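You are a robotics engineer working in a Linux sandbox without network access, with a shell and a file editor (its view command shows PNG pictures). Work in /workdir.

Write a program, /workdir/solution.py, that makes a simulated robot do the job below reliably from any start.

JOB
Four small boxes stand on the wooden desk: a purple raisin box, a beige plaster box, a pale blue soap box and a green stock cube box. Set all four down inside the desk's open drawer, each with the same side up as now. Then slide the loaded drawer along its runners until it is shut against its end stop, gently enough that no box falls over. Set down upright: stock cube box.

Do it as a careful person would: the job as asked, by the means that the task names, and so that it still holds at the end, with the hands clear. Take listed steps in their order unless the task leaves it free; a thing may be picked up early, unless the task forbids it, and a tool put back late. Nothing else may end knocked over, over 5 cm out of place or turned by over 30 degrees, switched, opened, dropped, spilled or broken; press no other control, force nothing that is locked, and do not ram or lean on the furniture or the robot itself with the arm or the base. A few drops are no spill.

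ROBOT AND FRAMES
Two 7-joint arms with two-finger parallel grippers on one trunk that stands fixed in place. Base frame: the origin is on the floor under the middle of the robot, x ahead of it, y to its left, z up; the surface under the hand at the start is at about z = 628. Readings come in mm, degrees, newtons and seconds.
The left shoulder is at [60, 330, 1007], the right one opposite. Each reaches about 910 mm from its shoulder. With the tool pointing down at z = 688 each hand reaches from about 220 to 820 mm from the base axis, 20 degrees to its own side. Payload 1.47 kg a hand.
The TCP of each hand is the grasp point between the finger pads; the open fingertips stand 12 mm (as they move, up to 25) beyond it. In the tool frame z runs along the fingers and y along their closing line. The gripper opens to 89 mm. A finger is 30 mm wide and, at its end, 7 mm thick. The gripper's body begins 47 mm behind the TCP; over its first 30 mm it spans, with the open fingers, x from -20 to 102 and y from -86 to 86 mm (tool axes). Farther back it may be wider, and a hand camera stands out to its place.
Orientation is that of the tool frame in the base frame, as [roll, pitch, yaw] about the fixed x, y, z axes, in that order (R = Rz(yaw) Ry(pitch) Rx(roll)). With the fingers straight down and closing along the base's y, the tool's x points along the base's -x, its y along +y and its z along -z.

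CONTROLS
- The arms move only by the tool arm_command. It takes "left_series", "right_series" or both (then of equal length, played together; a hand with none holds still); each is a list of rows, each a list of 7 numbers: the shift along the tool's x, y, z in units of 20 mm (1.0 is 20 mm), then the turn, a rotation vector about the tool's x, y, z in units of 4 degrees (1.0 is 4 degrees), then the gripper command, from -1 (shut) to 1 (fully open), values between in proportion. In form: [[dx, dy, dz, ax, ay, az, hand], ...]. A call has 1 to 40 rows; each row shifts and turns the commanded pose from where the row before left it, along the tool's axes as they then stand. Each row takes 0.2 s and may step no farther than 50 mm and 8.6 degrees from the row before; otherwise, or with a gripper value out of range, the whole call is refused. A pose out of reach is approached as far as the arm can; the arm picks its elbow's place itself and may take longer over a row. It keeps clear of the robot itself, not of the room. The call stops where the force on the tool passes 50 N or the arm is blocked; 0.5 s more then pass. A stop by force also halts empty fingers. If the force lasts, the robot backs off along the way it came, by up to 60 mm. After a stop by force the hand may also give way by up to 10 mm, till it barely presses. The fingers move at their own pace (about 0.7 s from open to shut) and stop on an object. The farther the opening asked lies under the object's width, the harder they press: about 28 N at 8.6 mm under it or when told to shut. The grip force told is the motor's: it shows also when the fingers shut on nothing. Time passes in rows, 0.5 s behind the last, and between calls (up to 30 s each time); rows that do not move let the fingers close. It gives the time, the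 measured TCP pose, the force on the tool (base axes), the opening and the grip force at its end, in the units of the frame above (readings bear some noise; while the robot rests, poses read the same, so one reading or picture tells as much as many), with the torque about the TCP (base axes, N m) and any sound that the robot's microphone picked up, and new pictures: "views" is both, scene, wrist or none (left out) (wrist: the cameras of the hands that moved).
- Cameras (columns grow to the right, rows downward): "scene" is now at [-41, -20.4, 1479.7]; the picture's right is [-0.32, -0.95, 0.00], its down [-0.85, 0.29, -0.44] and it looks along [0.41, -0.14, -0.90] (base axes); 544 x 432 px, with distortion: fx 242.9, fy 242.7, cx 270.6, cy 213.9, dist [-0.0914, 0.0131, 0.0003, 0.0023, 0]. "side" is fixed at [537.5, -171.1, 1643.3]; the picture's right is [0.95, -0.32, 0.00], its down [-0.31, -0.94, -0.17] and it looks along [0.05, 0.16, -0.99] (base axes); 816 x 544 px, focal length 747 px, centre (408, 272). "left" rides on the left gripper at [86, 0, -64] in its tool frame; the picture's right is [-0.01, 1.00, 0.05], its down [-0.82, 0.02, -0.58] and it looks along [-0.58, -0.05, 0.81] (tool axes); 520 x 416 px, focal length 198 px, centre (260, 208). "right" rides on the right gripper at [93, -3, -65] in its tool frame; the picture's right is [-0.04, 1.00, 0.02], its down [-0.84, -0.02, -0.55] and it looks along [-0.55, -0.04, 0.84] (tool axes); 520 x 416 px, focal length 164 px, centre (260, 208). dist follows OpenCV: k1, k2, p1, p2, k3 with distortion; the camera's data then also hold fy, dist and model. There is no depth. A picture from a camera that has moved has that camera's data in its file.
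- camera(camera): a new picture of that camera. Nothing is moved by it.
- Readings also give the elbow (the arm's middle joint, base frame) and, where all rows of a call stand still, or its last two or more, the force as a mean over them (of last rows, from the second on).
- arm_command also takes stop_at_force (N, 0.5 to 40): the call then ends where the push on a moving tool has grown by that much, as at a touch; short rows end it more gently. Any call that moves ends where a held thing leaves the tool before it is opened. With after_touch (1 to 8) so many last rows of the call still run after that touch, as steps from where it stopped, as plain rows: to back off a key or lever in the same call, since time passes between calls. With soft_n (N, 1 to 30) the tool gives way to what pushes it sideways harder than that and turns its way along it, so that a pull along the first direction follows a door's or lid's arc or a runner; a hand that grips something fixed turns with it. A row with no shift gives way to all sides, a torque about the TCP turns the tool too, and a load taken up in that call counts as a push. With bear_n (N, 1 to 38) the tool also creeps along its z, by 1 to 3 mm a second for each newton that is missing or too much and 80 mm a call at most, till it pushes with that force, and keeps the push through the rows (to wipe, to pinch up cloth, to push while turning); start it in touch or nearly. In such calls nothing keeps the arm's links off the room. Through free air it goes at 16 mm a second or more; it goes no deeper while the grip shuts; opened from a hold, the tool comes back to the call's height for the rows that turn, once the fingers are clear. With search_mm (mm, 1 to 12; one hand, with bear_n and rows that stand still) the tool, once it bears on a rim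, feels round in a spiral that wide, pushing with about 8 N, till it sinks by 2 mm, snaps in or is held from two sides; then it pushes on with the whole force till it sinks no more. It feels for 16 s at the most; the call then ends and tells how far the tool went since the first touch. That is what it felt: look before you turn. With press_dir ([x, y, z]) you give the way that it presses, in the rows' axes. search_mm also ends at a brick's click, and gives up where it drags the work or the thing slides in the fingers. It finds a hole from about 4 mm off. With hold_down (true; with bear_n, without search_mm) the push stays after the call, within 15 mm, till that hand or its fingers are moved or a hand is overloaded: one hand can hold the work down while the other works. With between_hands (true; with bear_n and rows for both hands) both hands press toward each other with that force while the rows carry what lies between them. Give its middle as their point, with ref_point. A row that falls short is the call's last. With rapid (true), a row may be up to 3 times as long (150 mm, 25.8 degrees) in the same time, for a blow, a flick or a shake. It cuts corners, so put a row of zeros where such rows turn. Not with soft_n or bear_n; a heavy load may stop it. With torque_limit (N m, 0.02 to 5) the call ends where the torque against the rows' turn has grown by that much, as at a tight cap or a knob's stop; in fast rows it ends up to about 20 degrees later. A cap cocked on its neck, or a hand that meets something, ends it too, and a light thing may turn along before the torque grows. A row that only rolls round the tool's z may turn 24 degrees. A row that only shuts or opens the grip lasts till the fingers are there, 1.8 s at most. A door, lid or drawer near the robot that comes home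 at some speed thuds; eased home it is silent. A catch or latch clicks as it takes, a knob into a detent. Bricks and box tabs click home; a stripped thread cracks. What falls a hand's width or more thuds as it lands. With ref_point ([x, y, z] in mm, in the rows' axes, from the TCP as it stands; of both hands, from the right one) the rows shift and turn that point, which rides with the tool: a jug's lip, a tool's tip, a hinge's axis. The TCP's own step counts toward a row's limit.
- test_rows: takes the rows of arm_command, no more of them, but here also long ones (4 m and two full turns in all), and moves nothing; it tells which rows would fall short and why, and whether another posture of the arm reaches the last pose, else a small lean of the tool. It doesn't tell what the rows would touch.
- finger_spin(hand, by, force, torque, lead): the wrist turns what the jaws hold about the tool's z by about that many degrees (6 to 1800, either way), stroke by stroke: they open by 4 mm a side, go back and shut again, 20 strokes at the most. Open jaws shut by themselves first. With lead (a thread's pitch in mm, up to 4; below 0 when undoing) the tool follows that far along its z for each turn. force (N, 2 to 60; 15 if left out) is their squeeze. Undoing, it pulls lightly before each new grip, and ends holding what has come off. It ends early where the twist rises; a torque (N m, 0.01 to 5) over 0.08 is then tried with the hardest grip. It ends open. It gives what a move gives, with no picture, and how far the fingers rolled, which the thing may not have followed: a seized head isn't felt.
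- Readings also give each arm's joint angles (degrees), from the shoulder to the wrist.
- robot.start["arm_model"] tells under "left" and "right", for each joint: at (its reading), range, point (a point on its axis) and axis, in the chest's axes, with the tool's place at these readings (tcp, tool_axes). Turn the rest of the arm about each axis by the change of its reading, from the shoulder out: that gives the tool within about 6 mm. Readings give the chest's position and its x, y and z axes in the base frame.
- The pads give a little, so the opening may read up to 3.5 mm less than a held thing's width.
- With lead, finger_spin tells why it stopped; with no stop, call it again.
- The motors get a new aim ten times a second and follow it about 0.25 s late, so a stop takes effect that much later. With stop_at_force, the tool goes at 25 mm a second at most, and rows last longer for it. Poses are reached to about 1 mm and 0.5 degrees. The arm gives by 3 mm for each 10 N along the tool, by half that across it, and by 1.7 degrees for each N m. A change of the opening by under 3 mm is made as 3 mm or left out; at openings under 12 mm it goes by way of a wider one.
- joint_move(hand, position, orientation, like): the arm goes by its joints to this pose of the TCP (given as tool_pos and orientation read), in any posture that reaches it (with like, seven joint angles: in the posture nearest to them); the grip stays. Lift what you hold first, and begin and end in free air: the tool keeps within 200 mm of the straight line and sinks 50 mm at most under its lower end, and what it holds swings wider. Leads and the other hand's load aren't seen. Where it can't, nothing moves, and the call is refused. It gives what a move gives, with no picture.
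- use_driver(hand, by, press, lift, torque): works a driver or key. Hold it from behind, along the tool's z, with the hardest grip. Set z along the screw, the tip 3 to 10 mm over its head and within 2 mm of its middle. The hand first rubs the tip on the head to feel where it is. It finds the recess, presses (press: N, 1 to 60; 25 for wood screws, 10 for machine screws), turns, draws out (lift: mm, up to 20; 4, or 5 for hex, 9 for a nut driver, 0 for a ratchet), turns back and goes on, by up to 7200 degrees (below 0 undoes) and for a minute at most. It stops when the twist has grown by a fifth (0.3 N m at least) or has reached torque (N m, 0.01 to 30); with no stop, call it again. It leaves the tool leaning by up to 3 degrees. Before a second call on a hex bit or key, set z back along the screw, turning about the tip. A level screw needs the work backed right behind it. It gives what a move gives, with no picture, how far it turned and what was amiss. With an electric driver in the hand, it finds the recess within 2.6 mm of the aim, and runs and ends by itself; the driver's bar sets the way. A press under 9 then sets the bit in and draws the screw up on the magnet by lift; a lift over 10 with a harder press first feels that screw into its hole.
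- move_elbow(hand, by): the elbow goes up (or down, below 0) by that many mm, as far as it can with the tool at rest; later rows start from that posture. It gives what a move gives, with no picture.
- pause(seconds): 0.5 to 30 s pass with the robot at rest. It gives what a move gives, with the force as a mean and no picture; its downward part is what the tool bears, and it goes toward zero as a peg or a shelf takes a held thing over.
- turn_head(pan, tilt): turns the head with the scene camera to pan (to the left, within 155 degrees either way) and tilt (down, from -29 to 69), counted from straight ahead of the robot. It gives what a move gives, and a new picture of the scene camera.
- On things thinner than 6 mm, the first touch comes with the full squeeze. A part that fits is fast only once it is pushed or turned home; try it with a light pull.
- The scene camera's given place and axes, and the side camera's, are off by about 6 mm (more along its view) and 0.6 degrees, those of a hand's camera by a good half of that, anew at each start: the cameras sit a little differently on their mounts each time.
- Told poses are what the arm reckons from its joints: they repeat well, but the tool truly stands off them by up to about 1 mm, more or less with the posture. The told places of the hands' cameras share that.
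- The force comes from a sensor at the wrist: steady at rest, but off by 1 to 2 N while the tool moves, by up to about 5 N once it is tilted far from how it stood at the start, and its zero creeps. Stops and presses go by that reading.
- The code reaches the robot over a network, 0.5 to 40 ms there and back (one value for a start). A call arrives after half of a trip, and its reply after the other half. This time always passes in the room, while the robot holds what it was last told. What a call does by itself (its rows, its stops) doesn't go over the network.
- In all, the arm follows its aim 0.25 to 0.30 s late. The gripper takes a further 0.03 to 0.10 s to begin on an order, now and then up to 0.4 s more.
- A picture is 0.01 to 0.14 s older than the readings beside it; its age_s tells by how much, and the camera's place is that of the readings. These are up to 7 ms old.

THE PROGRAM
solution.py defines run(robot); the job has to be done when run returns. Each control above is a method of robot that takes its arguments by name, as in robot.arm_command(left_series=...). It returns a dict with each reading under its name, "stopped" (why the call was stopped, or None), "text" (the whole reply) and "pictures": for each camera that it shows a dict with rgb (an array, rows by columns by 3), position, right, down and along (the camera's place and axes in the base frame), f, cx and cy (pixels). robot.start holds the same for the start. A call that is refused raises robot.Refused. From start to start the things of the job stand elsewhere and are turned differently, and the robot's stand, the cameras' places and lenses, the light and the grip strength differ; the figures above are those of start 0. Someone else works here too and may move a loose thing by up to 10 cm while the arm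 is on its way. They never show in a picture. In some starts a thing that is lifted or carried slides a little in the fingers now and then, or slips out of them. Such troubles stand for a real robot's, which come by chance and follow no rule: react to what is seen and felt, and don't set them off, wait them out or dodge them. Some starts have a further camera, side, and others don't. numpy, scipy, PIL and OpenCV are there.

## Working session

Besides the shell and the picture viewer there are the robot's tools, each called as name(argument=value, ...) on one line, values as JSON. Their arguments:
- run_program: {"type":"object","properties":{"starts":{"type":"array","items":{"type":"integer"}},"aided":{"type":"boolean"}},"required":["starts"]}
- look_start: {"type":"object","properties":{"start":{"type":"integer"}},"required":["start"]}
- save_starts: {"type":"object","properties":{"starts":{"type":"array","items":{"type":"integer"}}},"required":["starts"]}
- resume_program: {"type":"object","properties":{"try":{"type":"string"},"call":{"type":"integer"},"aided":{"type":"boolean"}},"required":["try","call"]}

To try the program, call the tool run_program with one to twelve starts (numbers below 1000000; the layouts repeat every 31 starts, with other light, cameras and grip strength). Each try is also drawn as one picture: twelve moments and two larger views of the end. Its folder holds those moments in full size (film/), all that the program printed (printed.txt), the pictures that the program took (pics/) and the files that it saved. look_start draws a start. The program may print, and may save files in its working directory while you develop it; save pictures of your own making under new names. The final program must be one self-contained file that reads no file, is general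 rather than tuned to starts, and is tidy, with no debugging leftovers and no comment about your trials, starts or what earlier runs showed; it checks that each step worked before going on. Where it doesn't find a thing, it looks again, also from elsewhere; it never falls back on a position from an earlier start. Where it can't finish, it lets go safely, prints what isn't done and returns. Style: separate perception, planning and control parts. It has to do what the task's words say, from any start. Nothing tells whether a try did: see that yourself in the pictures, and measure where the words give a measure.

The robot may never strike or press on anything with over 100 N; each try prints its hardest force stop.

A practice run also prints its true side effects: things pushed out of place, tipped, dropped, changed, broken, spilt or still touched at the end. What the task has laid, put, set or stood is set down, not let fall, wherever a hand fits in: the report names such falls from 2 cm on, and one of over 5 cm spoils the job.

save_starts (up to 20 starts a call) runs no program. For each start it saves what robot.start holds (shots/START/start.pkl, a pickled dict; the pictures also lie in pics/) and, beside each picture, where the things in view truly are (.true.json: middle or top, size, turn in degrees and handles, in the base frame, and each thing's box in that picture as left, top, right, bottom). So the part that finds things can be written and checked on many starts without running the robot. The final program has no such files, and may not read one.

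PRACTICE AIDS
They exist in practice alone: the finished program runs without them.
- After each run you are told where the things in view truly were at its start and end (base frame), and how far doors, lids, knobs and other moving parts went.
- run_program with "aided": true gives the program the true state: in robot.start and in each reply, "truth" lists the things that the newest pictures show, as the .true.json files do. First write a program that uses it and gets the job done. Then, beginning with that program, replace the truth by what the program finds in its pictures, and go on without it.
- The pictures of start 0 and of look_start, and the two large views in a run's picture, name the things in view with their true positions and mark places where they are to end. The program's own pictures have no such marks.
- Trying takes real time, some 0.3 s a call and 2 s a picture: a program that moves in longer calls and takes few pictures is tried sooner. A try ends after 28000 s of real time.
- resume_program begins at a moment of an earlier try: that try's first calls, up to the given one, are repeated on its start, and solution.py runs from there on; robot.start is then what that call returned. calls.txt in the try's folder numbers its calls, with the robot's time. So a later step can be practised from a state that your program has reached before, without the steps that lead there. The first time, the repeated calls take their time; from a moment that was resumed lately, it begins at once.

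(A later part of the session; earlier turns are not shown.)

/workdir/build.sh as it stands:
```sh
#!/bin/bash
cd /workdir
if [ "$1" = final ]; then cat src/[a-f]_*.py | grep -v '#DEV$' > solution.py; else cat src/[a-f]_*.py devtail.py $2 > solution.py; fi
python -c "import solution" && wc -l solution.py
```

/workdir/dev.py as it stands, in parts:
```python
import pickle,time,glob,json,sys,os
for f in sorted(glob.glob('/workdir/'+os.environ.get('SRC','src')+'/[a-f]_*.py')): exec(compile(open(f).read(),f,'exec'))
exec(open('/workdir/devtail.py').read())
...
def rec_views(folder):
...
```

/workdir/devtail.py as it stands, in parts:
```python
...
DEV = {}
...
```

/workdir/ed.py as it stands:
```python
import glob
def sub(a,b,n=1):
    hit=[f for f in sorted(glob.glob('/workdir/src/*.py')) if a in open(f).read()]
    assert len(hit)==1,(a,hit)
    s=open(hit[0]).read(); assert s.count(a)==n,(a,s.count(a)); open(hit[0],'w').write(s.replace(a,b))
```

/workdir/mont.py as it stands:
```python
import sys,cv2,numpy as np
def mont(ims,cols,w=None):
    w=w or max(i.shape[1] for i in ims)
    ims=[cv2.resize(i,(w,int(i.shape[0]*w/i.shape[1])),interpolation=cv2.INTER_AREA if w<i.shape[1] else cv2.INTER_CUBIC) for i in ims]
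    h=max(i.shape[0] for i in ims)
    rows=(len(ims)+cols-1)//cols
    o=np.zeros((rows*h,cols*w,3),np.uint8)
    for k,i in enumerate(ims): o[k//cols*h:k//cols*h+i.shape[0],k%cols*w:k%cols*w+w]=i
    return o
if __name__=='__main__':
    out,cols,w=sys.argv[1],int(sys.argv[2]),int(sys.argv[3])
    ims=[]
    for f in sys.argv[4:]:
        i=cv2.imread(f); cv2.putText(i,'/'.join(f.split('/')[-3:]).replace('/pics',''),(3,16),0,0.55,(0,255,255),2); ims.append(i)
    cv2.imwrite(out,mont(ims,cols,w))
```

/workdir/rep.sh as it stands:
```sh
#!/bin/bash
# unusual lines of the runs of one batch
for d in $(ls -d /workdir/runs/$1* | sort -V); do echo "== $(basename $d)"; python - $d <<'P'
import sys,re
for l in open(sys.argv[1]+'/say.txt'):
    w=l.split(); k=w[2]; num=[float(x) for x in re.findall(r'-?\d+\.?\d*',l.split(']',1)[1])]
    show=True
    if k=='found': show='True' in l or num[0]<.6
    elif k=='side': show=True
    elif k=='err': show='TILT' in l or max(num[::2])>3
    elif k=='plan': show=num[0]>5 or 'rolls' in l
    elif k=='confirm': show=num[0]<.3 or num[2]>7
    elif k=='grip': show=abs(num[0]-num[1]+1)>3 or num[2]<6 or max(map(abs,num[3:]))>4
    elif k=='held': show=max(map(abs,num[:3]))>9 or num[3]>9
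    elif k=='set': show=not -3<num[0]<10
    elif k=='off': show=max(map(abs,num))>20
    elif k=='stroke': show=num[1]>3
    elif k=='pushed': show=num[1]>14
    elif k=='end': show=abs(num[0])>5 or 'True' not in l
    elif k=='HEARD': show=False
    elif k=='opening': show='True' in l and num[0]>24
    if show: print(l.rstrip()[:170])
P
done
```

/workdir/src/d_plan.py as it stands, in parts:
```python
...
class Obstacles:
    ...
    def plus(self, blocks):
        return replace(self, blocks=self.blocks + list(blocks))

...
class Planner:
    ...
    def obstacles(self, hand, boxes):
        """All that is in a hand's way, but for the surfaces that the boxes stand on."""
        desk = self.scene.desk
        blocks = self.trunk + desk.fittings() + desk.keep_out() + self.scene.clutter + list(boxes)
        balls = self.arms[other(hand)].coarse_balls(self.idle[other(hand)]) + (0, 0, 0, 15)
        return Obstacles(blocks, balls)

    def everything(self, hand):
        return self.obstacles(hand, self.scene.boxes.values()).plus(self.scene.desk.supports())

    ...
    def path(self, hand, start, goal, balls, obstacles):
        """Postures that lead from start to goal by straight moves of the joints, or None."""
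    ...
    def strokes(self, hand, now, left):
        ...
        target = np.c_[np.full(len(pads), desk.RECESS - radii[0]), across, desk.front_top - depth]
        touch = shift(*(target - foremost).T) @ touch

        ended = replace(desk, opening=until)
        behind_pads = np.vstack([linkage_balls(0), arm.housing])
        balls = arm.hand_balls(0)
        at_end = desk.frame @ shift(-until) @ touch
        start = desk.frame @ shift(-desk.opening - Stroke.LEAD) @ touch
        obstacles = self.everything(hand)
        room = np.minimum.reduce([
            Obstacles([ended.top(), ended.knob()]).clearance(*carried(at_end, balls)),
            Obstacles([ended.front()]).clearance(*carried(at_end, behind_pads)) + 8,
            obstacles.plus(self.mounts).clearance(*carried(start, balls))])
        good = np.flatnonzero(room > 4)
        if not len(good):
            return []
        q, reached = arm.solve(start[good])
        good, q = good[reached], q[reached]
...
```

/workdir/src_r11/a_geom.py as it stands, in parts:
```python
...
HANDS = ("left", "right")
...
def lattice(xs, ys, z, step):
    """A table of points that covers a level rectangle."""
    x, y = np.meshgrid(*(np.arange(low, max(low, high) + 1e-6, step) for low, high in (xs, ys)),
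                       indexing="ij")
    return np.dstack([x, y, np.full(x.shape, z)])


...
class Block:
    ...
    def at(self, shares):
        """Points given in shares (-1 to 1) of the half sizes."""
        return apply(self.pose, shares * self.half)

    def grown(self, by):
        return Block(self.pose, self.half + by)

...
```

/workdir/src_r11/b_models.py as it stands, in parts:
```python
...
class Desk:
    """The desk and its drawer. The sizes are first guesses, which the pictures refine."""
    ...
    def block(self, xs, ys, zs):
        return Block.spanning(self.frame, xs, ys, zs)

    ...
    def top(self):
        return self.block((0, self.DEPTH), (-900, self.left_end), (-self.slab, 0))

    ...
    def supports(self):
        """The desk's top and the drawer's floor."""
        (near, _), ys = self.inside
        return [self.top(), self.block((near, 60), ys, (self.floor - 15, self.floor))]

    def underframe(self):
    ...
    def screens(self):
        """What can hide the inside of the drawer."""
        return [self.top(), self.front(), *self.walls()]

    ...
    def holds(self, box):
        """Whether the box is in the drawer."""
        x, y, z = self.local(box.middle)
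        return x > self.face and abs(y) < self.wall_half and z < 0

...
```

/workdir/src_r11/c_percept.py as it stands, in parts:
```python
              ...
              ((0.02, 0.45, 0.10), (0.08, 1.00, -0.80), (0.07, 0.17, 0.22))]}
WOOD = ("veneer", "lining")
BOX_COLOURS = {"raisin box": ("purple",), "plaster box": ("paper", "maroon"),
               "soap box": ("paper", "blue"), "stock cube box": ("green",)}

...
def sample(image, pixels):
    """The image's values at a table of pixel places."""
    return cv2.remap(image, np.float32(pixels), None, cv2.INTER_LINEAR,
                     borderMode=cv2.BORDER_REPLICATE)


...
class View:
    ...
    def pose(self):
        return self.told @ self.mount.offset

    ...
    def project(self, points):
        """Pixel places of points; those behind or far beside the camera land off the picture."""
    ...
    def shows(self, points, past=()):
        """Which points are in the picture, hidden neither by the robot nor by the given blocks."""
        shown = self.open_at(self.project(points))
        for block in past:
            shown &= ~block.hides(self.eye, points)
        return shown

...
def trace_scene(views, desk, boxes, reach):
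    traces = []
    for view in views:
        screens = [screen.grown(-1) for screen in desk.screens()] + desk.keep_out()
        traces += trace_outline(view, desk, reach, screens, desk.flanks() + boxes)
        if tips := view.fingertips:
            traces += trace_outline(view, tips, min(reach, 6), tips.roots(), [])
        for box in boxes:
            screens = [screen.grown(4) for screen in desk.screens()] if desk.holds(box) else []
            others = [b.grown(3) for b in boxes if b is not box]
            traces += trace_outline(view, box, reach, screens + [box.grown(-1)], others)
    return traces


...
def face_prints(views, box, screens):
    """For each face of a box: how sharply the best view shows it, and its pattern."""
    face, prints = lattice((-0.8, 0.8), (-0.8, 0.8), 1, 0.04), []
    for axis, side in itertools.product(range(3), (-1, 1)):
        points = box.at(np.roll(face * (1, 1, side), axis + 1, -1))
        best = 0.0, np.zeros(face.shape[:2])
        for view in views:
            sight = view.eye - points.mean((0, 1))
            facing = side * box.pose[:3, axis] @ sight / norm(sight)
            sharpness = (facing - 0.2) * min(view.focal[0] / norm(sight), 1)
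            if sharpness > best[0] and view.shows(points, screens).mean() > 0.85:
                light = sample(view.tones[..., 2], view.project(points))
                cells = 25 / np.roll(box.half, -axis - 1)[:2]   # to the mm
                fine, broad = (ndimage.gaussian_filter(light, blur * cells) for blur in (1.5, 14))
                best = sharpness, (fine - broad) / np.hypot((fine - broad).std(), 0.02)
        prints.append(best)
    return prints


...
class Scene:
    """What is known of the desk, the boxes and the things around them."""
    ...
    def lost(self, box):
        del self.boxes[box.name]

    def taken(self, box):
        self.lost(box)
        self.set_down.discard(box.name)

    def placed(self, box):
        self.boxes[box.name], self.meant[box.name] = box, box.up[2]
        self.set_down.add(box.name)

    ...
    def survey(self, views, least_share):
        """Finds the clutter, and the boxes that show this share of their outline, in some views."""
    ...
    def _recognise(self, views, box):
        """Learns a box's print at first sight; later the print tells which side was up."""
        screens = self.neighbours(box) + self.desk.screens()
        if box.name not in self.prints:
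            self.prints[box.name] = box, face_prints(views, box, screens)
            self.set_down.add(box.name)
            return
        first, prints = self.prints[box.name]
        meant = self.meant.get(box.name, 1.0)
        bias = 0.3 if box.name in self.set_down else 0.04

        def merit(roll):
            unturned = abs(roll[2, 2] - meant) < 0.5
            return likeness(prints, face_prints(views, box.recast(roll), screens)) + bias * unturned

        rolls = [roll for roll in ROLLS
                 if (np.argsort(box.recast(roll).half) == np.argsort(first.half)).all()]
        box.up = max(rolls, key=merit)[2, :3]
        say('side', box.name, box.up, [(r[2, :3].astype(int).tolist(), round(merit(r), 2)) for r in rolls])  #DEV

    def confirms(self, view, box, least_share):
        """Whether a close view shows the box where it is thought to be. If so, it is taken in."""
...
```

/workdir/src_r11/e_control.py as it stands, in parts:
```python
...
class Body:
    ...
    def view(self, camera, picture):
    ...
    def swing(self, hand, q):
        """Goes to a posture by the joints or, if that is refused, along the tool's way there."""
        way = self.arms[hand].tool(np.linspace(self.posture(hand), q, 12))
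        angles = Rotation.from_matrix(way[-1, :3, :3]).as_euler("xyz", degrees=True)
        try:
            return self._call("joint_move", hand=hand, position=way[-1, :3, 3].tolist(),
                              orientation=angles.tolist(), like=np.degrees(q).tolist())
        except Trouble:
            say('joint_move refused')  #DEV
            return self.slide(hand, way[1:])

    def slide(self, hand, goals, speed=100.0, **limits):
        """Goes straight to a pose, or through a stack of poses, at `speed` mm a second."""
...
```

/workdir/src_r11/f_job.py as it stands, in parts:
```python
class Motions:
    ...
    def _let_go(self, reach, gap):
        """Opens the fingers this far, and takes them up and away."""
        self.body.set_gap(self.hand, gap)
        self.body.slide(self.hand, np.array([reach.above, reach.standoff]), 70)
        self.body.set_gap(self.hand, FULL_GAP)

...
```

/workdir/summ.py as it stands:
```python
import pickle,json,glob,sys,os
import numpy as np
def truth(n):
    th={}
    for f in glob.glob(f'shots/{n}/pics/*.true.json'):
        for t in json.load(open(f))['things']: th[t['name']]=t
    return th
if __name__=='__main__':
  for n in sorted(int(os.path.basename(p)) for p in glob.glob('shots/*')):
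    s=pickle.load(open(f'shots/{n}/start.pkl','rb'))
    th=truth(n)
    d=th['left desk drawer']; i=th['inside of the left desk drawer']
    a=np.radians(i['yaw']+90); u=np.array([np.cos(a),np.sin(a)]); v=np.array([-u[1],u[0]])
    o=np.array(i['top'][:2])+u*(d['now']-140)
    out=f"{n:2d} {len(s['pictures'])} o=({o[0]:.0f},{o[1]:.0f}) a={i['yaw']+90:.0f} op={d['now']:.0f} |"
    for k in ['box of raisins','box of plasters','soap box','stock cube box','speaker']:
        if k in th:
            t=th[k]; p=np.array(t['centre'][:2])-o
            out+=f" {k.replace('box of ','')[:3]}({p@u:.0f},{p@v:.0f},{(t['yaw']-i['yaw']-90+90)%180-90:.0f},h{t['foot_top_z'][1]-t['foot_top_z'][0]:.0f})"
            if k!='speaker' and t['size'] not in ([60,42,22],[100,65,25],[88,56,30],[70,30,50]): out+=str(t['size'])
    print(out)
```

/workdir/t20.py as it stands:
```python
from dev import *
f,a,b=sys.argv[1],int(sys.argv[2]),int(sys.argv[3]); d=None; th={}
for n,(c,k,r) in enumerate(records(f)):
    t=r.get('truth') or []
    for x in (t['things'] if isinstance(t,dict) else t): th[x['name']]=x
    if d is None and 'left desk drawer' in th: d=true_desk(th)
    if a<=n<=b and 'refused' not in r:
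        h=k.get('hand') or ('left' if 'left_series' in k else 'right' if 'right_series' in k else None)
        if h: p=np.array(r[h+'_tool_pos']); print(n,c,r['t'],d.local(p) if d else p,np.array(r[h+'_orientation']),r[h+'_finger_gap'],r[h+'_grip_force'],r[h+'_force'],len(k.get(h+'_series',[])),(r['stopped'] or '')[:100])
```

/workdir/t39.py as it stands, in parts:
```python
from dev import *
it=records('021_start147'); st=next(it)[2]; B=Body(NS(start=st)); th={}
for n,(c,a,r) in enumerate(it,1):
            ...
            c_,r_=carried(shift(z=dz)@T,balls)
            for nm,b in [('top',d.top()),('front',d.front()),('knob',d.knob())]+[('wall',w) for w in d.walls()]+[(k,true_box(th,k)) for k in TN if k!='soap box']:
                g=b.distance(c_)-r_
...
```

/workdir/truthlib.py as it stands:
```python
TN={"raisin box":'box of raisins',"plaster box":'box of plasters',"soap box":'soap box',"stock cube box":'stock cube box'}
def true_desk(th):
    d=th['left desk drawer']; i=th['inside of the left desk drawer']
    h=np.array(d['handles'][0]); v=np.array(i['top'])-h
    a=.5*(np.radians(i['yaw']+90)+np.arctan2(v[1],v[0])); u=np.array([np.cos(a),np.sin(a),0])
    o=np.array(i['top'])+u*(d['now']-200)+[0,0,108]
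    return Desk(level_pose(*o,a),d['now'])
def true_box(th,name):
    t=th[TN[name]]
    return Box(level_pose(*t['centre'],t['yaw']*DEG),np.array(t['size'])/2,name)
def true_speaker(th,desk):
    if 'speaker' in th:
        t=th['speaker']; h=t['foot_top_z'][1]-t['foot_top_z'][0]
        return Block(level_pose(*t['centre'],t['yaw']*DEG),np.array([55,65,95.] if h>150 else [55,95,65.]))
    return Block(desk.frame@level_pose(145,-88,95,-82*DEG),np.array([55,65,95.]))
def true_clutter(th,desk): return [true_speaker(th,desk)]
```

```bash
cd /workdir && cat > /tmp/e.py <<'E'
import sys; sys.path.insert(0,'/workdir')
from ed import sub
sub('''        """The desk's top and the drawer's floor."""
        (near, _), ys = self.inside
        return [self.top(), self.block((near, 60), ys, (self.floor - 15, self.floor))]
''','''        """The top, with the room under it that no hand can sink into, and the drawer's floor."""
        (near, _), ys = self.inside
        return [self.block((0, self.DEPTH), (-900, self.left_end), (-700, 0)),
                self.block((near, 60), ys, (self.floor - 15, self.floor))]
''')
sub('''        obstacles = self.everything(hand)
        room = np.minimum.reduce([''','''        obstacles = self.obstacles(hand, self.scene.boxes.values()).plus([desk.top()])
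        room = np.minimum.reduce([''')
sub('''            if sharpness > best[0] and view.shows(points, screens).mean() > 0.85:
''','''            sharpness *= (sample(view.rgb, view.project(points)).min(-1) < GLARE).mean()
            if sharpness > best[0] and view.shows(points, screens).mean() > 0.85:
''')
sub('''WOOD = ("veneer", "lining")
''','''WOOD = ("veneer", "lining")
GLARE = 245     # a pixel this bright in all colours shows no print
''')
sub('''        self.boxes[box.name], self.meant[box.name] = box, box.up[2]
''','''        self.boxes[box.name], self.meant[box.name] = box, box.pose[:3, :3] @ box.up
''')
sub('''        meant = self.meant.get(box.name, 1.0)
        bias = 0.3 if box.name in self.set_down else 0.04

        def merit(roll):
            unturned = abs(roll[2, 2] - meant) < 0.5
''','''        meant = self.meant.get(box.name, Z) @ box.pose[:3, :3]
        fell_far = self.desk.holds(box) and box.name not in self.set_down
        bias = 0.04 if fell_far else 0.3

        def merit(roll):
            unturned = roll[2, :3] @ meant > 0.5
''')
sub('''            screens = [screen.grown(4) for screen in desk.screens()] if desk.holds(box) else []
''','''            screens = [screen.grown(4 if desk.holds(box) else -1) for screen in desk.screens()]
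''')
sub('''        del self.boxes[box.name]
''','''        self.boxes.pop(box.name, None)
''')
sub('''        except Trouble:
            self._let_go(reach, grasp.gap)
            raise
''','''        except Trouble:
            self.scene.lost(box)
            self._let_go(reach, grasp.gap)
            raise
''')
E
python /tmp/e.py; cat > t40.py <<'E'
from dev import *
B,vs=rec_views('021_start147')
M=[]
for v in vs:
    if v.camera in HANDS and (v.n<70 or 235<v.n<302):
        b=true_box(v.th,'soap box'); pts=b.at(lattice((-.8,.8),(-.8,.8),1,.04))
        rgb=sample(v.rgb,v.project(pts)); print(v.n,v.camera,v.shows(pts).mean().round(2),(rgb.min(-1)<245).mean().round(2),(rgb.max(-1)<250).mean().round(2),np.median(rgb,(0,1)))
        im=cv2.resize(np.uint8(rgb[...,::-1].clip(0,255)),(140,220)); cv2.putText(im,f'{v.n}{v.camera[0]}',(4,18),0,.6,(0,0,255),1); M.append(im)
    if v.n>302: break
cv2.imwrite('v/a.png',mont(M,8))
E
python t40.py
```

```text
49 left 1.0 0.48 0.5 [248.2 250.1 246.8]
57 left 1.0 0.69 0.56 [243.6 246.3 239.8]
67 left 1.0 0.56 0.45 [251.7 249.1 243.6]
239 right 1.0 0.0 0.0 [254.7 254.7 254.7]
244 right 1.0 0.06 0.06 [254.6 254.6 254.7]
257 right 1.0 0.0 0.0 [254.6 254.7 254.7]
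267 right 1.0 0.02 0.02 [254.7 254.7 254.7]
279 right 1.0 0.0 0.0 [254.7 254.7 254.7]
286 right 1.0 0.0 0.0 [254.7 254.7 254.7]
293 right 1.0 0.0 0.0 [254.6 254.7 254.7]
301 right 1.0 0.03 0.01 [254.7 254.7 254.7]
```

View /workdir/v/a.png

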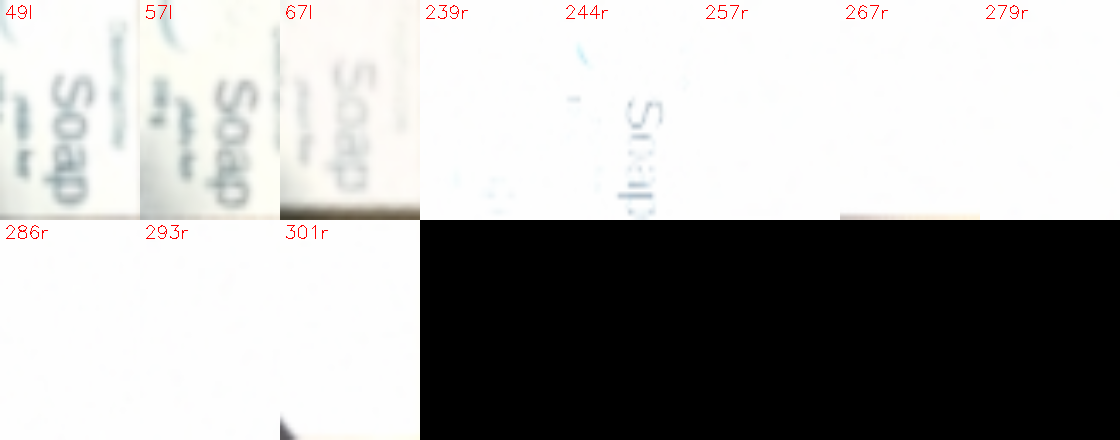

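```bash
cd /workdir && cat > t41.py <<'E'
from dev import *
B,vs=rec_views('021_start147'); V={}
for v in vs:
    if v.camera in HANDS and (v.n<70 or 235<v.n<302): V[v.n]=v
    if v.n>302: break
DEV.update(f=sys.stdout,job=NS(body=B),n=0)
t=true_desk(V[67].th); sc=Scene(); sc.desk=Desk(t.frame,t.opening); sc.survey([V[49],V[57],V[67]],.7)
b=sc.boxes['soap box']
for n in (239,244): sc.confirms(V[n],b,.6)
sc.taken(b); sc.survey([V[n] for n in (257,267,279,286,293,301)],.7)
E
python t41.py | cut -c1-200; grep -n "supports()" src/*.py; ./build.sh dev; python tsim.py 2>&1 | tail -5 | cut -c1-200; head -30 tsim.py
```

```text
[403 #0] found raisin box False 0.9 217 [236.4  84.7  11. ] [60.6 42.4 21.9] 0
[403 #0] found plaster box False 0.89 182 [135.2  72.6  12.5] [100.9  65.1  24.9] 0
[403 #0] found soap box False 0.94 229 [63.4 -6.7 15.1] [87.8 56.1 30. ] 0
[403 #0] found stock cube box False 0.86 161 [ 98.9 185.6  25. ] [69.3 29.9 50. ] 0
[403 #0] confirm soap box 1.0 68 1.9
[403 #0] confirm soap box 0.76 68 1.2
[403 #0] found raisin box False 0.91 319 [-122.9  110.3  -97.2] [60.6 43.1 21.9] 0
[403 #0] found plaster box False 0.85 386 [-83.5 -93.5 -95.8] [103.8  66.6  24.8] 0
[403 #0] found soap box False 0.79 430 [58.4 -5.5 15. ] [90.6 57.8 29.9] 0
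[403 #0] found stock cube box False 0.07 421 [ 90.1 110.7  15. ] [70.  50.1 30. ] 0
[403 #0] found soap box False 0.78 430 [57.7 -5.4 15. ] [90.4 57.8 29.8] 0
[403 #0] found stock cube box False 0.07 425 [ 88.6 102.3  15. ] [70. 50. 30.] 0
[403 #0] found soap box False 0.24 400 [56.8  1.1 28.1] [88.3 30.6 56.2] 0
[403 #0] found stock cube box False 0.19 373 [111.9  93.8  24.9] [70.  30.3 49.8] 0
[403 #0] found soap box False 0.12 441 [48.   0.8 44.1] [55.8 30.3 88.3] 0
[403 #0] found stock cube box False 0.05 222 [229.2 165.8  35. ] [50. 30. 70.] 0
[403 #0] found soap box False 0.13 328 [-57.6  24.8 -93. ] [88.3 56.  30. ] 0
[403 #0] found stock cube box False 0.35 254 [-56.6 109.2 -92.9] [72.5 49.5 30.1] 0
[403 #0] found soap box False 0.84 184 [-63.9 105.7 -82.5] [88.  29.8 53.2] 0
[403 #0] found stock cube box False 0.19 338 [-77.4  35.2 -83.7] [70.1 30.1 50.7] 0
[403 #0] found stock cube box False 0.09 332 [-62.5  32.2 -74.2] [50.1 30.  70.3] 0
[403 #0] found stock cube box True 0.13 291 [ 55.5 113.6 139.3] [70. 50. 30.] 27
[403 #0] side raisin box [0. 0. 1.] [([0, 0, -1], -0.01), ([0, 0, -1], 0.0), ([0, 0, 1], 0.41), ([0, 0, 1], 0.21)]
[403 #0] side plaster box [0. 0. 1.] [([0, 0, -1], -0.06), ([0, 0, -1], 0.0), ([0, 0, 1], 0.24), ([0, 0, 1], 0.36)]
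[403 #0] side soap box [-0. -1.  0.] [([0, 1, 0], -0.11), ([0, -1, 0], 0.0), ([0, 1, 0], -0.07), ([0, -1, 0], -0.03)]
src/c_percept.py:705:        afloat = min(surface.distance(box.at(-Z)[0]) for surface in self.desk.supports()) > 5
src/d_plan.py:200:        return self.obstacles(hand, self.scene.boxes.values()).plus(self.scene.desk.supports())
src/d_plan.py:312:        solid = obstacles.plus(self.scene.desk.supports())
src/d_plan.py:347:        obstacles, floors = self.obstacles(hand, neighbours), Obstacles(desk.supports())
src/d_plan.py:350:            obstacles, height = obstacles.plus(desk.supports()[:1 + box.askew]), max(height, 95)
src/d_plan.py:392:        surface, *others = desk.supports()[::-1 if in_drawer else 1]
src/d_plan.py:558:        solid = obstacles.plus(self.scene.desk.supports())
2518 solution.py
Traceback (most recent call last):
  File "/workdir/tsim.py", line 28, in <module>
    half,off=int(sys.argv[1]),int(sys.argv[2])
                 ~~~~~~~~^^^
IndexError: list index out of range
from tplan import *
def sim(n,m,shut=True):
    P,sc,arms,hands=mk(n); d=sc.desk
    if m!=n:
        th=truth(m); dm=true_desk(th); T=d.frame@inverse(dm.frame)
        sc.boxes={k:replace(b,pose=T@b.pose) for k in TN for b in [true_box(th,k)]}; sc.clutter=[Block(T@c.pose,c.half+2) for c in true_clutter(th,dm)]
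    sc.set_down=set(TN); hands.sort(key=lambda h:norm(arms[h].shoulder-d.to_base([60,100,0]))); o=[]
    job=Job.__new__(Job); job.scene,job.hands,job.approaches,job.drags,job.dead_ends=sc,hands,Counter(),Counter(),0
    class M:
        hand=hands[0]
        def plan(s,as_parked=0): P.working=s.hand; return P
        def grip(s,g,_): s.hand=g.hand; sc.taken(g.box); o.append(desc(g))
        def put(s,g,pl):
            q=arms[g.hand].solve(g.reach.tool[None],g.reach.posture,slack=4*DEG)[0][0]; w,p=next(((w,p) for p in pl[:8] for w in [P.carry(g,q,g.reach.tool,p)] if w is not None),(None,pl[0]))
            o[-1]+=' r%.0f'%p.room+(' NOCARRY' if w is None else '')+('' if d.holds(p.box) else ' DESK'); sc.placed(p.box)
        def drag(s,g): s.hand=g.hand; g.box.pose=g.move@g.box.pose; o.append('DRAG '+g.box.name[:3])
    job.motions=M(); t0=time.time()
    try:
        for _ in range(10):
            if sc.waiting(): job.store_one()
    except Trouble as e: o.append('FAIL '+str([(b.name[:3],[round(norm(b.middle-a.shoulder)) for a in arms.values()]) for b in sc.waiting()]))
    if shut:
        h=job.motions.hand; s=job.motions.plan().best_strokes(P.idle[h])
        ok=s and next((i for i,x in enumerate(s[:8]) if P.path(x.hand,P.idle[x.hand],x.posture,arms[x.hand].hand_balls(0),P.everything(x.hand))),'NOPATH')
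        o.append(f'{s[0].hand[0]} u{s[0].until:.0f} c{s[0].cost:.1f} t{np.degrees(np.arccos(-s[0].touch[2,2].clip(-1,1))):.0f} p{ok}' if s else 'NOSTROKE')
    print(n,m,' | '.join(o),'%.0fs'%(time.time()-t0),flush=True); return P,sc,hands
if __name__=='__main__':
    half,off=int(sys.argv[1]),int(sys.argv[2])
    for n in (map(int,sys.argv[3:]) if sys.argv[3:] else range(half,31,2)): sim(n,(n+off)%31,not off)
```

```bash
cd /workdir && (python tsim.py 0 0 > v/s0.txt 2>&1 & python tsim.py 1 0 > v/s1.txt 2>&1; wait); cat v/s0.txt v/s1.txt | grep -c .; grep -h "FAIL\|NO\|Error\|DESK\|DRAG" v/s0.txt v/s1.txt | cut -c1-260
```

```text
31
8 8 pla r c0 t14 r10 | soa r c1 t21 r11 | sto r c4 t45 r8 | DRAG rai | rai r c0 t14 r9 | r u0 c1.7 t42 p0 16s
14 14 rai l c0 t0 r5 | sto l c0 t14 r13 | soa l c1 t28 r8 | DRAG pla | pla l c3 t45 r10 | l u0 c1.6 t42 p0 26s
24 24 rai r c1 t21 r26 | sto l c2 t28 r15 | pla r c4 t36 r17 | DRAG soa | soa r c0 t7 r21 | r u90 c4.1 t0 p0 25s
26 26 rai l c0 t0 r39 | sto l c0 t0 r18 | soa l c0 t0 r22 | DRAG pla | pla l c0 t0 r19 | l u0 c2.9 t42 p0 27s
30 30 rai r c0 t0 r9 | sto r c0 t14 r15 | soa r c1 t14 r10 | DRAG pla | pla r c2 t21 r6 | r u0 c2.0 t42 p0 27s
13 13 pla l c0 t7 r16 | soa l c0 t14 r15 | sto l c2 t7 r8 | DRAG rai | rai l c0 t14 r22 | l u0 c2.4 t42 p0 29s
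27 27 sto l c0 t0 r20 | soa l c0 t0 r10 | rai l c1 t28 r19 | DRAG pla | pla l c0 t7 r16 | l u0 c2.0 t52 p0 30s
```

run_program(starts=[168,171,173,175,176,181,183,185], aided=true)

```text
start 168: the program ran to its end; ended at 293 s after 153 calls; force stops 0; side effects: none; picture: runs/022_start168/film.png
truly, at the start (base frame, mm): box of raisins middle [829.0, -52.0, 751.0], turned -159.0 degrees; inside of the left desk drawer top [578.0, -78.0, 632.0], turned -92.0 degrees; box of plasters middle [711.0, 21.0, 752.0], turned -2.0 degrees; soap box middle [698.0, -88.0, 755.0], turned -2.0 degrees; stock cube box middle [757.0, 132.0, 765.0], turned 83.0 degrees; left desk drawer middle [570.0, -77.0, 647.0], slid to 255.3 (shut 0.0, open 300.0); storage box lid middle [785.0, -366.0, 896.0], turned -92.0 degrees; speaker middle [783.0, -173.0, 835.0], turned -87.0 degrees
truly, at the end (base frame, mm): box of raisins middle [796.0, 67.0, 643.0], turned -92.0 degrees; box of plasters middle [765.0, -174.0, 644.0], turned -2.0 degrees; soap box middle [814.0, -73.0, 647.0], turned 58.0 degrees; stock cube box middle [762.0, -243.0, 657.0], turned -2.0 degrees; left desk drawer middle [825.0, -85.0, 647.0], slid to -0.0 (shut 0.0, open 300.0)
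truly, parts that move: left desk drawer slides from 0 (shut) to 300 (open) mm: 255.3 at the start, -0 to 255.3 on the way, -0 at the end; right desk drawer slides from 0 (shut) to 300 (open) mm: -0 at the start, -0 to -0 on the way, -0 at the end
All four boxes are in the shut drawer.

start 171: the program ran to its end; ended at 308 s after 171 calls; force stops 0; side effects: none; picture: runs/022_start171/film.png
truly, at the start (base frame, mm): box of raisins middle [675.0, 184.0, 743.0], turned -35.0 degrees; inside of the left desk drawer top [609.0, -58.0, 624.0], turned -89.0 degrees; box of plasters middle [723.0, 45.0, 744.0], turned -139.0 degrees; soap box middle [703.0, -64.0, 747.0], turned 1.0 degrees; stock cube box middle [844.0, 40.0, 757.0], turned -119.0 degrees; left desk drawer middle [601.0, -58.0, 638.0], slid to 228.5 (shut 0.0, open 300.0); speaker middle [787.0, -143.0, 827.0], turned -81.0 degrees; storage box lid middle [800.0, -338.0, 888.0], turned -89.0 degrees; storage box middle [800.0, -338.0, 807.0], turned -89.0 degrees
truly, at the end (base frame, mm): box of raisins middle [747.0, -134.0, 635.0], turned -30.0 degrees; box of plasters middle [780.0, -39.0, 636.0], turned 0.0 degrees; soap box middle [807.0, 71.0, 639.0], turned 46.0 degrees; stock cube box middle [796.0, -183.0, 649.0], turned -135.0 degrees; left desk drawer middle [830.0, -56.0, 638.0], slid to -0.0 (shut 0.0, open 300.0)
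truly, parts that move: left desk drawer slides from 0 (shut) to 300 (open) mm: 228.5 at the start, -0 to 228.5 on the way, -0 at the end; right desk drawer slides from 0 (shut) to 300 (open) mm: -0 at the start, -0 to -0 on the way, -0 at the end
Looking again, as the soap box does not show where it was expected.
All four boxes are in the shut drawer.

start 173: the program ran to its end; ended at 288 s after 155 calls; force stops 0; side effects: none; picture: runs/022_start173/film.png
truly, at the start (base frame, mm): box of raisins middle [762.0, 133.0, 755.0], turned -90.0 degrees; inside of the left desk drawer top [484.0, -101.0, 636.0], turned -95.0 degrees; box of plasters middle [618.0, 12.0, 756.0], turned -26.0 degrees; soap box middle [571.0, -84.0, 759.0], turned 175.0 degrees; stock cube box middle [782.0, 30.0, 769.0], turned -146.0 degrees; left desk drawer middle [475.0, -101.0, 650.0], slid to 235.1 (shut 0.0, open 300.0); speaker middle [646.0, -200.0, 839.0], turned -92.0 degrees; storage box lid middle [652.0, -400.0, 900.0], turned -95.0 degrees; storage box middle [652.0, -400.0, 819.0], turned -95.0 degrees
truly, at the end (base frame, mm): box of raisins middle [639.0, -269.0, 647.0], turned -96.0 degrees; box of plasters middle [652.0, -159.0, 648.0], turned -65.0 degrees; soap box middle [637.0, -48.0, 651.0], turned 175.0 degrees; stock cube box middle [643.0, 33.0, 661.0], turned -21.0 degrees; left desk drawer middle [709.0, -122.0, 650.0], slid to -0.0 (shut 0.0, open 300.0); storage box lid middle [652.0, -400.0, 900.0], turned -95.0 degrees; storage box middle [652.0, -400.0, 819.0], turned -95.0 degrees
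truly, parts that move: left desk drawer slides from 0 (shut) to 300 (open) mm: 235.1 at the start, -0 to 235.1 on the way, -0 at the end; right desk drawer slides from 0 (shut) to 300 (open) mm: -0 at the start, -0 to -0 on the way, -0 at the end
All four boxes are in the shut drawer.

start 175: the program ran to its end; ended at 312 s after 167 calls; force stops 0; side effects: none; picture: runs/022_start175/film.png
truly, at the start (base frame, mm): box of raisins middle [612.0, 77.0, 755.0], turned -69.0 degrees; inside of the left desk drawer top [558.0, -113.0, 636.0], turned -89.0 degrees; box of plasters middle [772.0, -43.0, 757.0], turned -118.0 degrees; soap box middle [664.0, -52.0, 759.0], turned -99.0 degrees; stock cube box middle [710.0, 112.0, 769.0], turned -169.0 degrees; left desk drawer middle [550.0, -113.0, 651.0], slid to 200.0 (shut 0.0, open 300.0); speaker middle [707.0, -193.0, 839.0], turned -82.0 degrees; storage box lid middle [723.0, -392.0, 900.0], turned -89.0 degrees; storage box middle [723.0, -392.0, 819.0], turned -89.0 degrees
truly, at the end (base frame, mm): box of raisins middle [646.0, -165.0, 647.0], turned 1.0 degrees; box of plasters middle [685.0, -77.0, 649.0], turned -14.0 degrees; soap box middle [683.0, -245.0, 651.0], turned -44.0 degrees; stock cube box middle [657.0, 24.0, 661.0], turned -179.0 degrees; left desk drawer middle [750.0, -110.0, 651.0], slid to -0.0 (shut 0.0, open 300.0)
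truly, parts that move: left desk drawer slides from 0 (shut) to 300 (open) mm: 200 at the start, -0 to 200 on the way, -0 at the end; right desk drawer slides from 0 (shut) to 300 (open) mm: -0 at the start, -0 to -0 on the way, -0 at the end
Looking again, as the fingers met something on their way round the soap box.
All four boxes are in the shut drawer.

start 176: the program ran to its end; ended at 287 s after 162 calls; force stops 0; side effects: none; picture: runs/022_start176/film.png
truly, at the start (base frame, mm): box of raisins middle [893.0, -70.0, 757.0], turned -160.0 degrees; inside of the left desk drawer top [799.0, -286.0, 638.0], turned -49.0 degrees; box of plasters middle [826.0, -146.0, 759.0], turned 135.0 degrees; soap box middle [877.0, -227.0, 761.0], turned 41.0 degrees; stock cube box middle [766.0, -49.0, 771.0], turned 49.0 degrees; left desk drawer middle [792.0, -291.0, 653.0], slid to 232.9 (shut 0.0, open 300.0)
truly, at the end (base frame, mm): box of raisins middle [1047.0, -245.0, 649.0], turned 175.0 degrees; box of plasters middle [841.0, -97.0, 651.0], turned 100.0 degrees; soap box middle [952.0, -242.0, 653.0], turned -63.0 degrees; stock cube box middle [955.0, -136.0, 663.0], turned 41.0 degrees; left desk drawer middle [968.0, -138.0, 653.0], slid to -0.0 (shut 0.0, open 300.0); living room door lever middle [370.0, 607.0, 1027.0], turned to -0.0 degrees (shut 0.0, open 40.0)
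truly, parts that move: left desk drawer slides from 0 (shut) to 300 (open) mm: 232.9 at the start, -0 to 232.9 on the way, -0 at the end; right desk drawer slides from 0 (shut) to 300 (open) mm: -0 at the start, -0 to -0 on the way, -0 at the end; living room door lever turns from 0 (shut) to 40 (open) degrees: -0 at the start, -0 to -0 on the way, -0 at the end
Looking again, as the stock cube box does not show where it was expected.
All four boxes are in the shut drawer.

start 181: the program ran to its end; ended at 392 s after 217 calls; force stops 0; side effects: none; picture: runs/022_start181/film.png
truly, at the start (base frame, mm): box of raisins middle [670.0, 190.0, 747.0], turned -162.0 degrees; inside of the left desk drawer top [534.0, -21.0, 628.0], turned -86.0 degrees; box of plasters middle [798.0, 44.0, 748.0], turned 80.0 degrees; soap box middle [695.0, 27.0, 751.0], turned -83.0 degrees; stock cube box middle [737.0, 190.0, 761.0], turned 86.0 degrees; left desk drawer middle [525.0, -22.0, 643.0], slid to 294.2 (shut 0.0, open 300.0); storage box lid middle [806.0, -286.0, 892.0], turned -86.0 degrees; speaker middle [787.0, -93.0, 801.0], turned -82.0 degrees
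truly, at the end (base frame, mm): box of raisins middle [843.0, 68.0, 639.0], turned -176.0 degrees; box of plasters middle [753.0, -23.0, 640.0], turned 4.0 degrees; soap box middle [822.0, -133.0, 643.0], turned -86.0 degrees; stock cube box middle [825.0, 140.0, 653.0], turned 94.0 degrees; left desk drawer middle [819.0, -2.0, 643.0], slid to -0.0 (shut 0.0, open 300.0)
truly, parts that move: left desk drawer slides from 0 (shut) to 300 (open) mm: 294.2 at the start, -0 to 294.2 on the way, -0 at the end; right desk drawer slides from 0 (shut) to 300 (open) mm: -0 at the start, -0 to -0 on the way, -0 at the end
Looking again, as the stock cube box slipped out of the fingers.
Looking again, as the soap box slipped out of the fingers.
All four boxes are in the shut drawer.

start 183: the program ran to its end; ended at 295 s after 163 calls; force stops 0; side effects: none; picture: runs/022_start183/film.png
truly, at the start (base frame, mm): box of raisins middle [820.0, -103.0, 761.0], turned 88.0 degrees; inside of the left desk drawer top [681.0, -353.0, 642.0], turned -49.0 degrees; box of plasters middle [639.0, -77.0, 762.0], turned -102.0 degrees; soap box middle [752.0, -234.0, 765.0], turned 87.0 degrees; stock cube box middle [789.0, 19.0, 775.0], turned 28.0 degrees; left desk drawer middle [675.0, -359.0, 657.0], slid to 291.7 (shut 0.0, open 300.0)
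truly, at the end (base frame, mm): box of raisins middle [971.0, -310.0, 653.0], turned 41.0 degrees; box of plasters middle [796.0, -112.0, 654.0], turned -139.0 degrees; soap box middle [893.0, -187.0, 657.0], turned 41.0 degrees; stock cube box middle [990.0, -201.0, 667.0], turned 41.0 degrees; left desk drawer middle [894.0, -167.0, 657.0], slid to -0.0 (shut 0.0, open 300.0); living room door lever middle [295.0, 577.0, 1030.0], turned to -0.0 degrees (shut 0.0, open 40.0)
truly, parts that move: left desk drawer slides from 0 (shut) to 300 (open) mm: 291.7 at the start, -0 to 291.7 on the way, -0 at the end; living room door lever turns from 0 (shut) to 40 (open) degrees: -0 at the start, -0 to -0 on the way, -0 at the end
Looking again, as the stock cube box slipped out of the fingers.
All four boxes are in the shut drawer.

start 185: the program ran to its end; ended at 303 s after 149 calls; force stops 0; side effects: none; picture: runs/022_start185/film.png
truly, at the start (base frame, mm): box of raisins middle [673.0, -40.0, 760.0], turned 69.0 degrees; inside of the left desk drawer top [765.0, -211.0, 641.0], turned -45.0 degrees; box of plasters middle [845.0, 115.0, 762.0], turned 26.0 degrees; soap box middle [816.0, -170.0, 764.0], turned 45.0 degrees; stock cube box middle [769.0, -87.0, 774.0], turned 45.0 degrees; left desk drawer middle [759.0, -217.0, 656.0], slid to 200.0 (shut 0.0, open 300.0)
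truly, at the end (base frame, mm): box of raisins middle [872.0, -179.0, 652.0], turned 45.0 degrees; box of plasters middle [782.0, -31.0, 654.0], turned 45.0 degrees; soap box middle [838.0, -114.0, 656.0], turned 30.0 degrees; stock cube box middle [919.0, -215.0, 666.0], turned 45.0 degrees; left desk drawer middle [900.0, -76.0, 656.0], slid to -0.0 (shut 0.0, open 300.0)
truly, parts that move: left desk drawer slides from 0 (shut) to 300 (open) mm: 200 at the start, -0 to 200 on the way, -0 at the end
All four boxes are in the shut drawer.
```

```bash
cd /workdir && ./rep.sh 022
```

```text
== 022_start168
[0 #0] desk 2.24 0.93 318 [634.8 -78.5 740.7  -0.  256. ]
[145 #79] drag raisin box left 10.4 [-100.5   44.8    0. ] [ 0.6 -0.4 -0.7]
[185 #102] side raisin box [0. 0. 1.] [([0, 0, -1], 0.0), ([0, 0, -1], -0.03), ([0, 0, 1], 0.21), ([0, 0, 1], 0.52)]
== 022_start171
[0 #0] desk 2.15 0.93 297 [637.8 -57.2 732.    0.  228.6]
[114 #66] confirm soap box 0.26 80 13.2
[114 #66]   err soa 52.1/0
[114 #66] TROUBLE the soap box does not show where it was expected
[138 #87] side soap box [0. 0. 1.] [([0, 0, -1], -0.15), ([0, 0, -1], -0.08), ([0, 0, 1], 0.41), ([0, 0, 1], 0.26)]
[182 #111] plan soap box right cost 5.4 tilt 36 gap 68
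[260 #150] no path right
== 022_start173
[0 #0] desk 2.15 0.92 228 [ 519.5 -106.2  743.5   -0.1  236.5]
[225 #128] stroke left 82.2760556920651 4.1 [  0.2   0.   -1.   -3.1 -58.2 -53.6]
[234 #131] pushed 85.4 15.1
[262 #143] pushed 22.8 14.4
== 022_start175
[0 #0] desk 2.1 0.95 291 [ 558.2 -114.5  745.7    0.   200.2]
[87 #46] TROUBLE the fingers met something on their way round the soap box
[110 #65] side soap box [0. 0. 1.] [([0, 0, -1], 0.0), ([0, 0, -1], -0.02), ([0, 0, 1], -0.16), ([0, 0, 1], 0.54)]
[198 #111] plan plaster box right cost 6.7 tilt 16 gap 89
[260 #143] no path right
[260 #143] no path right
== 022_start176
[0 #0] desk 2.13 0.92 283 [ 823.7 -261.   744.2    0.7  237.6]
[44 #24] confirm stock cube box 0.28 80 11.3
[44 #24]   err sto 70.7/-4
[48 #27] TROUBLE the stock cube box does not show where it was expected
[68 #47] side stock cube box [0. 0. 1.] [([0, 0, -1], 0.0), ([0, 0, -1], 0.0), ([0, 0, 1], 0.22), ([0, 0, 1], 0.67)]
[152 #90] plan soap box right cost 5.1 tilt 28 gap 73
[190 #112] plan plaster box right cost 5.3 tilt 22 gap 89
== 022_start181
[0 #0] desk 2.09 0.84 345 [628.3 -15.8 736.4   0.1 294.5]
[93 #47]   held [ -0.3   0.6 -29.6] 1
[94 #48] STOP arm_command stopped in row 5 (left hand): the held thing left the tool; the commanded pose is now the measured one
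[94 #48] TROUBLE the stock cube box slipped out of the fingers
[116 #68] side stock cube box [0. 0. 1.] [([0, 0, -1], -0.19), ([0, 0, -1], -0.08), ([0, 0, 1], 0.01), ([0, 0, 1], 0.39)]
[177 #99] STOP arm_command stopped in row 4 (left hand): the held thing left the tool; the commanded pose is now the measured one
[177 #99] TROUBLE the soap box slipped out of the fingers
[198 #120] side soap box [0. 0. 1.] [([0, 0, -1], -0.32), ([0, 0, -1], -0.3), ([0, 0, 1], -0.09), ([0, 0, 1], 0.73)]
[241 #143] drag plaster box left 12.4 [-100.1   45.7    0. ] [ 0.3 -0.1 -0.9]
[282 #164] side plaster box [0. 0. 1.] [([0, 0, -1], -0.01), ([0, 0, -1], 0.02), ([0, 0, 1], 0.15), ([0, 0, 1], 0.59)]
[369 #205] pushed 17.6 14.4
== 022_start183
[0 #0] desk 2.09 0.9 235 [ 751.6 -295.8  749.1    0.7  293.4]
[126 #69] STOP arm_command stopped in row 4 (right hand): the held thing left the tool; the commanded pose is now the measured one
[126 #69] TROUBLE the stock cube box slipped out of the fingers
[148 #88] side stock cube box [0. 0. 1.] [([0, 0, -1], -0.06), ([0, 0, -1], 0.0), ([0, 0, 1], 0.27), ([0, 0, 1], 0.74)]
[284 #155] end 5.1 2.4 True False
== 022_start185
[0 #0] desk 2.11 0.96 213 [ 764.7 -210.8  744.6    0.8  202.7]
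[149 #74] drag plaster box left 7.6 [-108.  -21.    0.] [ 0.6 -0.1 -0.8]
[190 #96] side plaster box [0. 0. 1.] [([0, 0, -1], -0.01), ([0, 0, -1], 0.0), ([0, 0, 1], 0.13), ([0, 0, 1], 0.55)]
[283 #139] pushed 13.1 14.3
```

```bash
cd /workdir && grep -h "#3[0-9]\]\|#4[0-9]\]\|#65\]\|#14[0-9]\]\|#15[0-9]\]" runs/022_start175/say.txt | cut -c1-170; python t20.py 022_start175 37 46; echo; tail -8 runs/022_start171/say.txt | cut -c1-170; tail -7 runs/022_start183/say.txt | cut -c1-170; python - <<'E'
from dev import *
B,vs=rec_views('022_start175')
for v in vs:
    if v.n<66: print(v.n,v.th['soap box']['centre'],v.th['soap box']['yaw'])
E
```

```text
[63 #30] set 1.7 [0.1 0.  0. ] 41.2
[69 #35] confirm raisin box 1.0 41 2.2
[69 #35]   err rai 1.6/-0
[69 #35] plan soap box right cost 0.4 tilt 14 gap 81 
[78 #40] confirm soap box 1.0 74 0.5
[78 #40]   err soa 0.7/-0
[87 #46] TROUBLE the fingers met something on their way round the soap box
[110 #65] found soap box False 0.89 424 [129.5 111.8  14.8] [88.7 56.4 29.6] 0
[110 #65] side soap box [0. 0. 1.] [([0, 0, -1], 0.0), ([0, 0, -1], -0.02), ([0, 0, 1], -0.16), ([0, 0, 1], 0.54)]
[110 #65]   err pla 1.2/0 sto 0.8/0 rai 1.7/0 soa 1.1/-0
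[110 #65] plan soap box right cost 0.1 tilt 7 gap 73 
[244 #142]   err rai 1.8/0 soa 1.4/-0 sto 1.5/-0 pla 0.3/0
[260 #143] no path right
[260 #143] no path right
[277 #151] stroke right 0.0 2.0 [  0.7   0.   -0.7  -9.8 -51.8 -65.3]
[288 #155] pushed 16.9 10.3
[295 #156] end 1.5 0.8 True False
[299 #157] end 1.5 1.7 True False
37 joint_move 75.8 [109.2  67.3 133.2] [-179.8  -14.    80.5] 88.8 0.1 [-0.2, -0.3, -0.6] 0 
38 joint_move 76.6 [109.3  67.7  98.9] [-179.9  -14.    80.7] 88.8 0.0 [0.3, -0.3, 0.2] 0 
41 arm_command 79.3 [108.6  67.1  98.5] [-179.9  -14.    80.7] 80.8 0.0 [0.0, -0.3, -0.2] 2 
42 arm_command 80.0 [108.6  67.1  98.5] [-179.9  -14.    80.7] 80.8 0.1 [-0.2, -0.4, -0.3] 1 
43 arm_command 83.4 [110.4  67.4  43.9] [179.2 -14.4  80.8] 81.1 0.4 [-0.7, -0.3, 0.8] 14 stopped in row 14 (right hand): the force on the tool changed by as much as was asked; the commanded
44 arm_command 84.4 [110.   67.6  44.2] [179.5 -14.   80.7] 81.1 0.5 [-0.5, -0.5, 2.2] 2 
45 arm_command 85.9 [109.   67.2  97.7] [-179.8  -14.    80.6] 80.8 0.0 [-0.2, -0.3, -0.5] 5 
46 arm_command 87.0 [109.   67.2  97.7] [-179.8  -14.    80.6] 88.8 0.1 [-0.3, -0.2, -0.5] 2 

[234 #139]   err soa 1.6/-0
[244 #149]   err rai 1.2/0 pla 1.8/0 sto 1.1/0 soa 1.5/-0
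[260 #150] no path right
[270 #154] stroke right 0.0 1.7 [  0.7   0.   -0.7  -9.8 -51.8 -83.7]
[283 #158] pushed 15.6 9.1
[289 #159] end 2.5 0.6 True False
[292 #160] end 2.5 2.7 True False
[302 #167] opening seen 12.0 True
[228 #133]   err rai 0.5/-0
[239 #143]   err pla 1.2/0 soa 0.7/0 sto 1.0/0 rai 0.7/-0
[261 #149] stroke right 0.0 1.7 [  0.7   0.   -0.7  -9.8 -51.8 -65.3]
[277 #153] pushed 14.2 11.1
[281 #154] end 4.7 2.4 True False
[284 #155] end 5.1 2.4 True False
[291 #160] opening seen 12.0 True
5 [664.0, -52.0, 759.0] -99.0
9 [664.0, -52.0, 759.0] -99.0
13 [664.0, -52.0, 759.0] -99.0
16 [664.0, -52.0, 759.0] -99.0
21 [664.0, -52.0, 759.0] -99.0
28 [664.0, -52.0, 759.0] -99.0
35 [664.0, -52.0, 759.0] -99.0
40 [664.0, -52.0, 759.0] -99.0
50 [689.0, -1.0, 759.0] -100.0
53 [689.0, -1.0, 759.0] -100.0
56 [689.0, -1.0, 759.0] -100.0
59 [689.0, -1.0, 759.0] -100.0
62 [689.0, -1.0, 759.0] -100.0
65 [689.0, -1.0, 759.0] -100.0
```

```bash
cd /workdir && cp -r src src_r22 && ./build.sh final && awk 'length>100' solution.py; grep -n "say(\|dev_\|DEV\|truth\|open(" solution.py; python -m pyflakes solution.py 2>&1 | head; python - <<'E'
import ast,re,collections
s=open('solution.py').read(); t=ast.parse(s)
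names=[n.name for n in ast.walk(t) if isinstance(n,(ast.FunctionDef,ast.ClassDef))]
names+=[x.id for n in ast.walk(t) if isinstance(n,ast.Assign) for tg in n.targets for x in ast.walk(tg) if isinstance(x,ast.Name)]
names+=[x.attr for n in ast.walk(t) if isinstance(n,ast.Assign) for tg in n.targets for x in ast.walk(tg) if isinstance(x,ast.Attribute)]
print([n for n in set(names) if len(re.findall(r'\b'+n+r'\b',s))<2])
E
```

```text
2448 solution.py
python3.13: No module named pyflakes
[]
```

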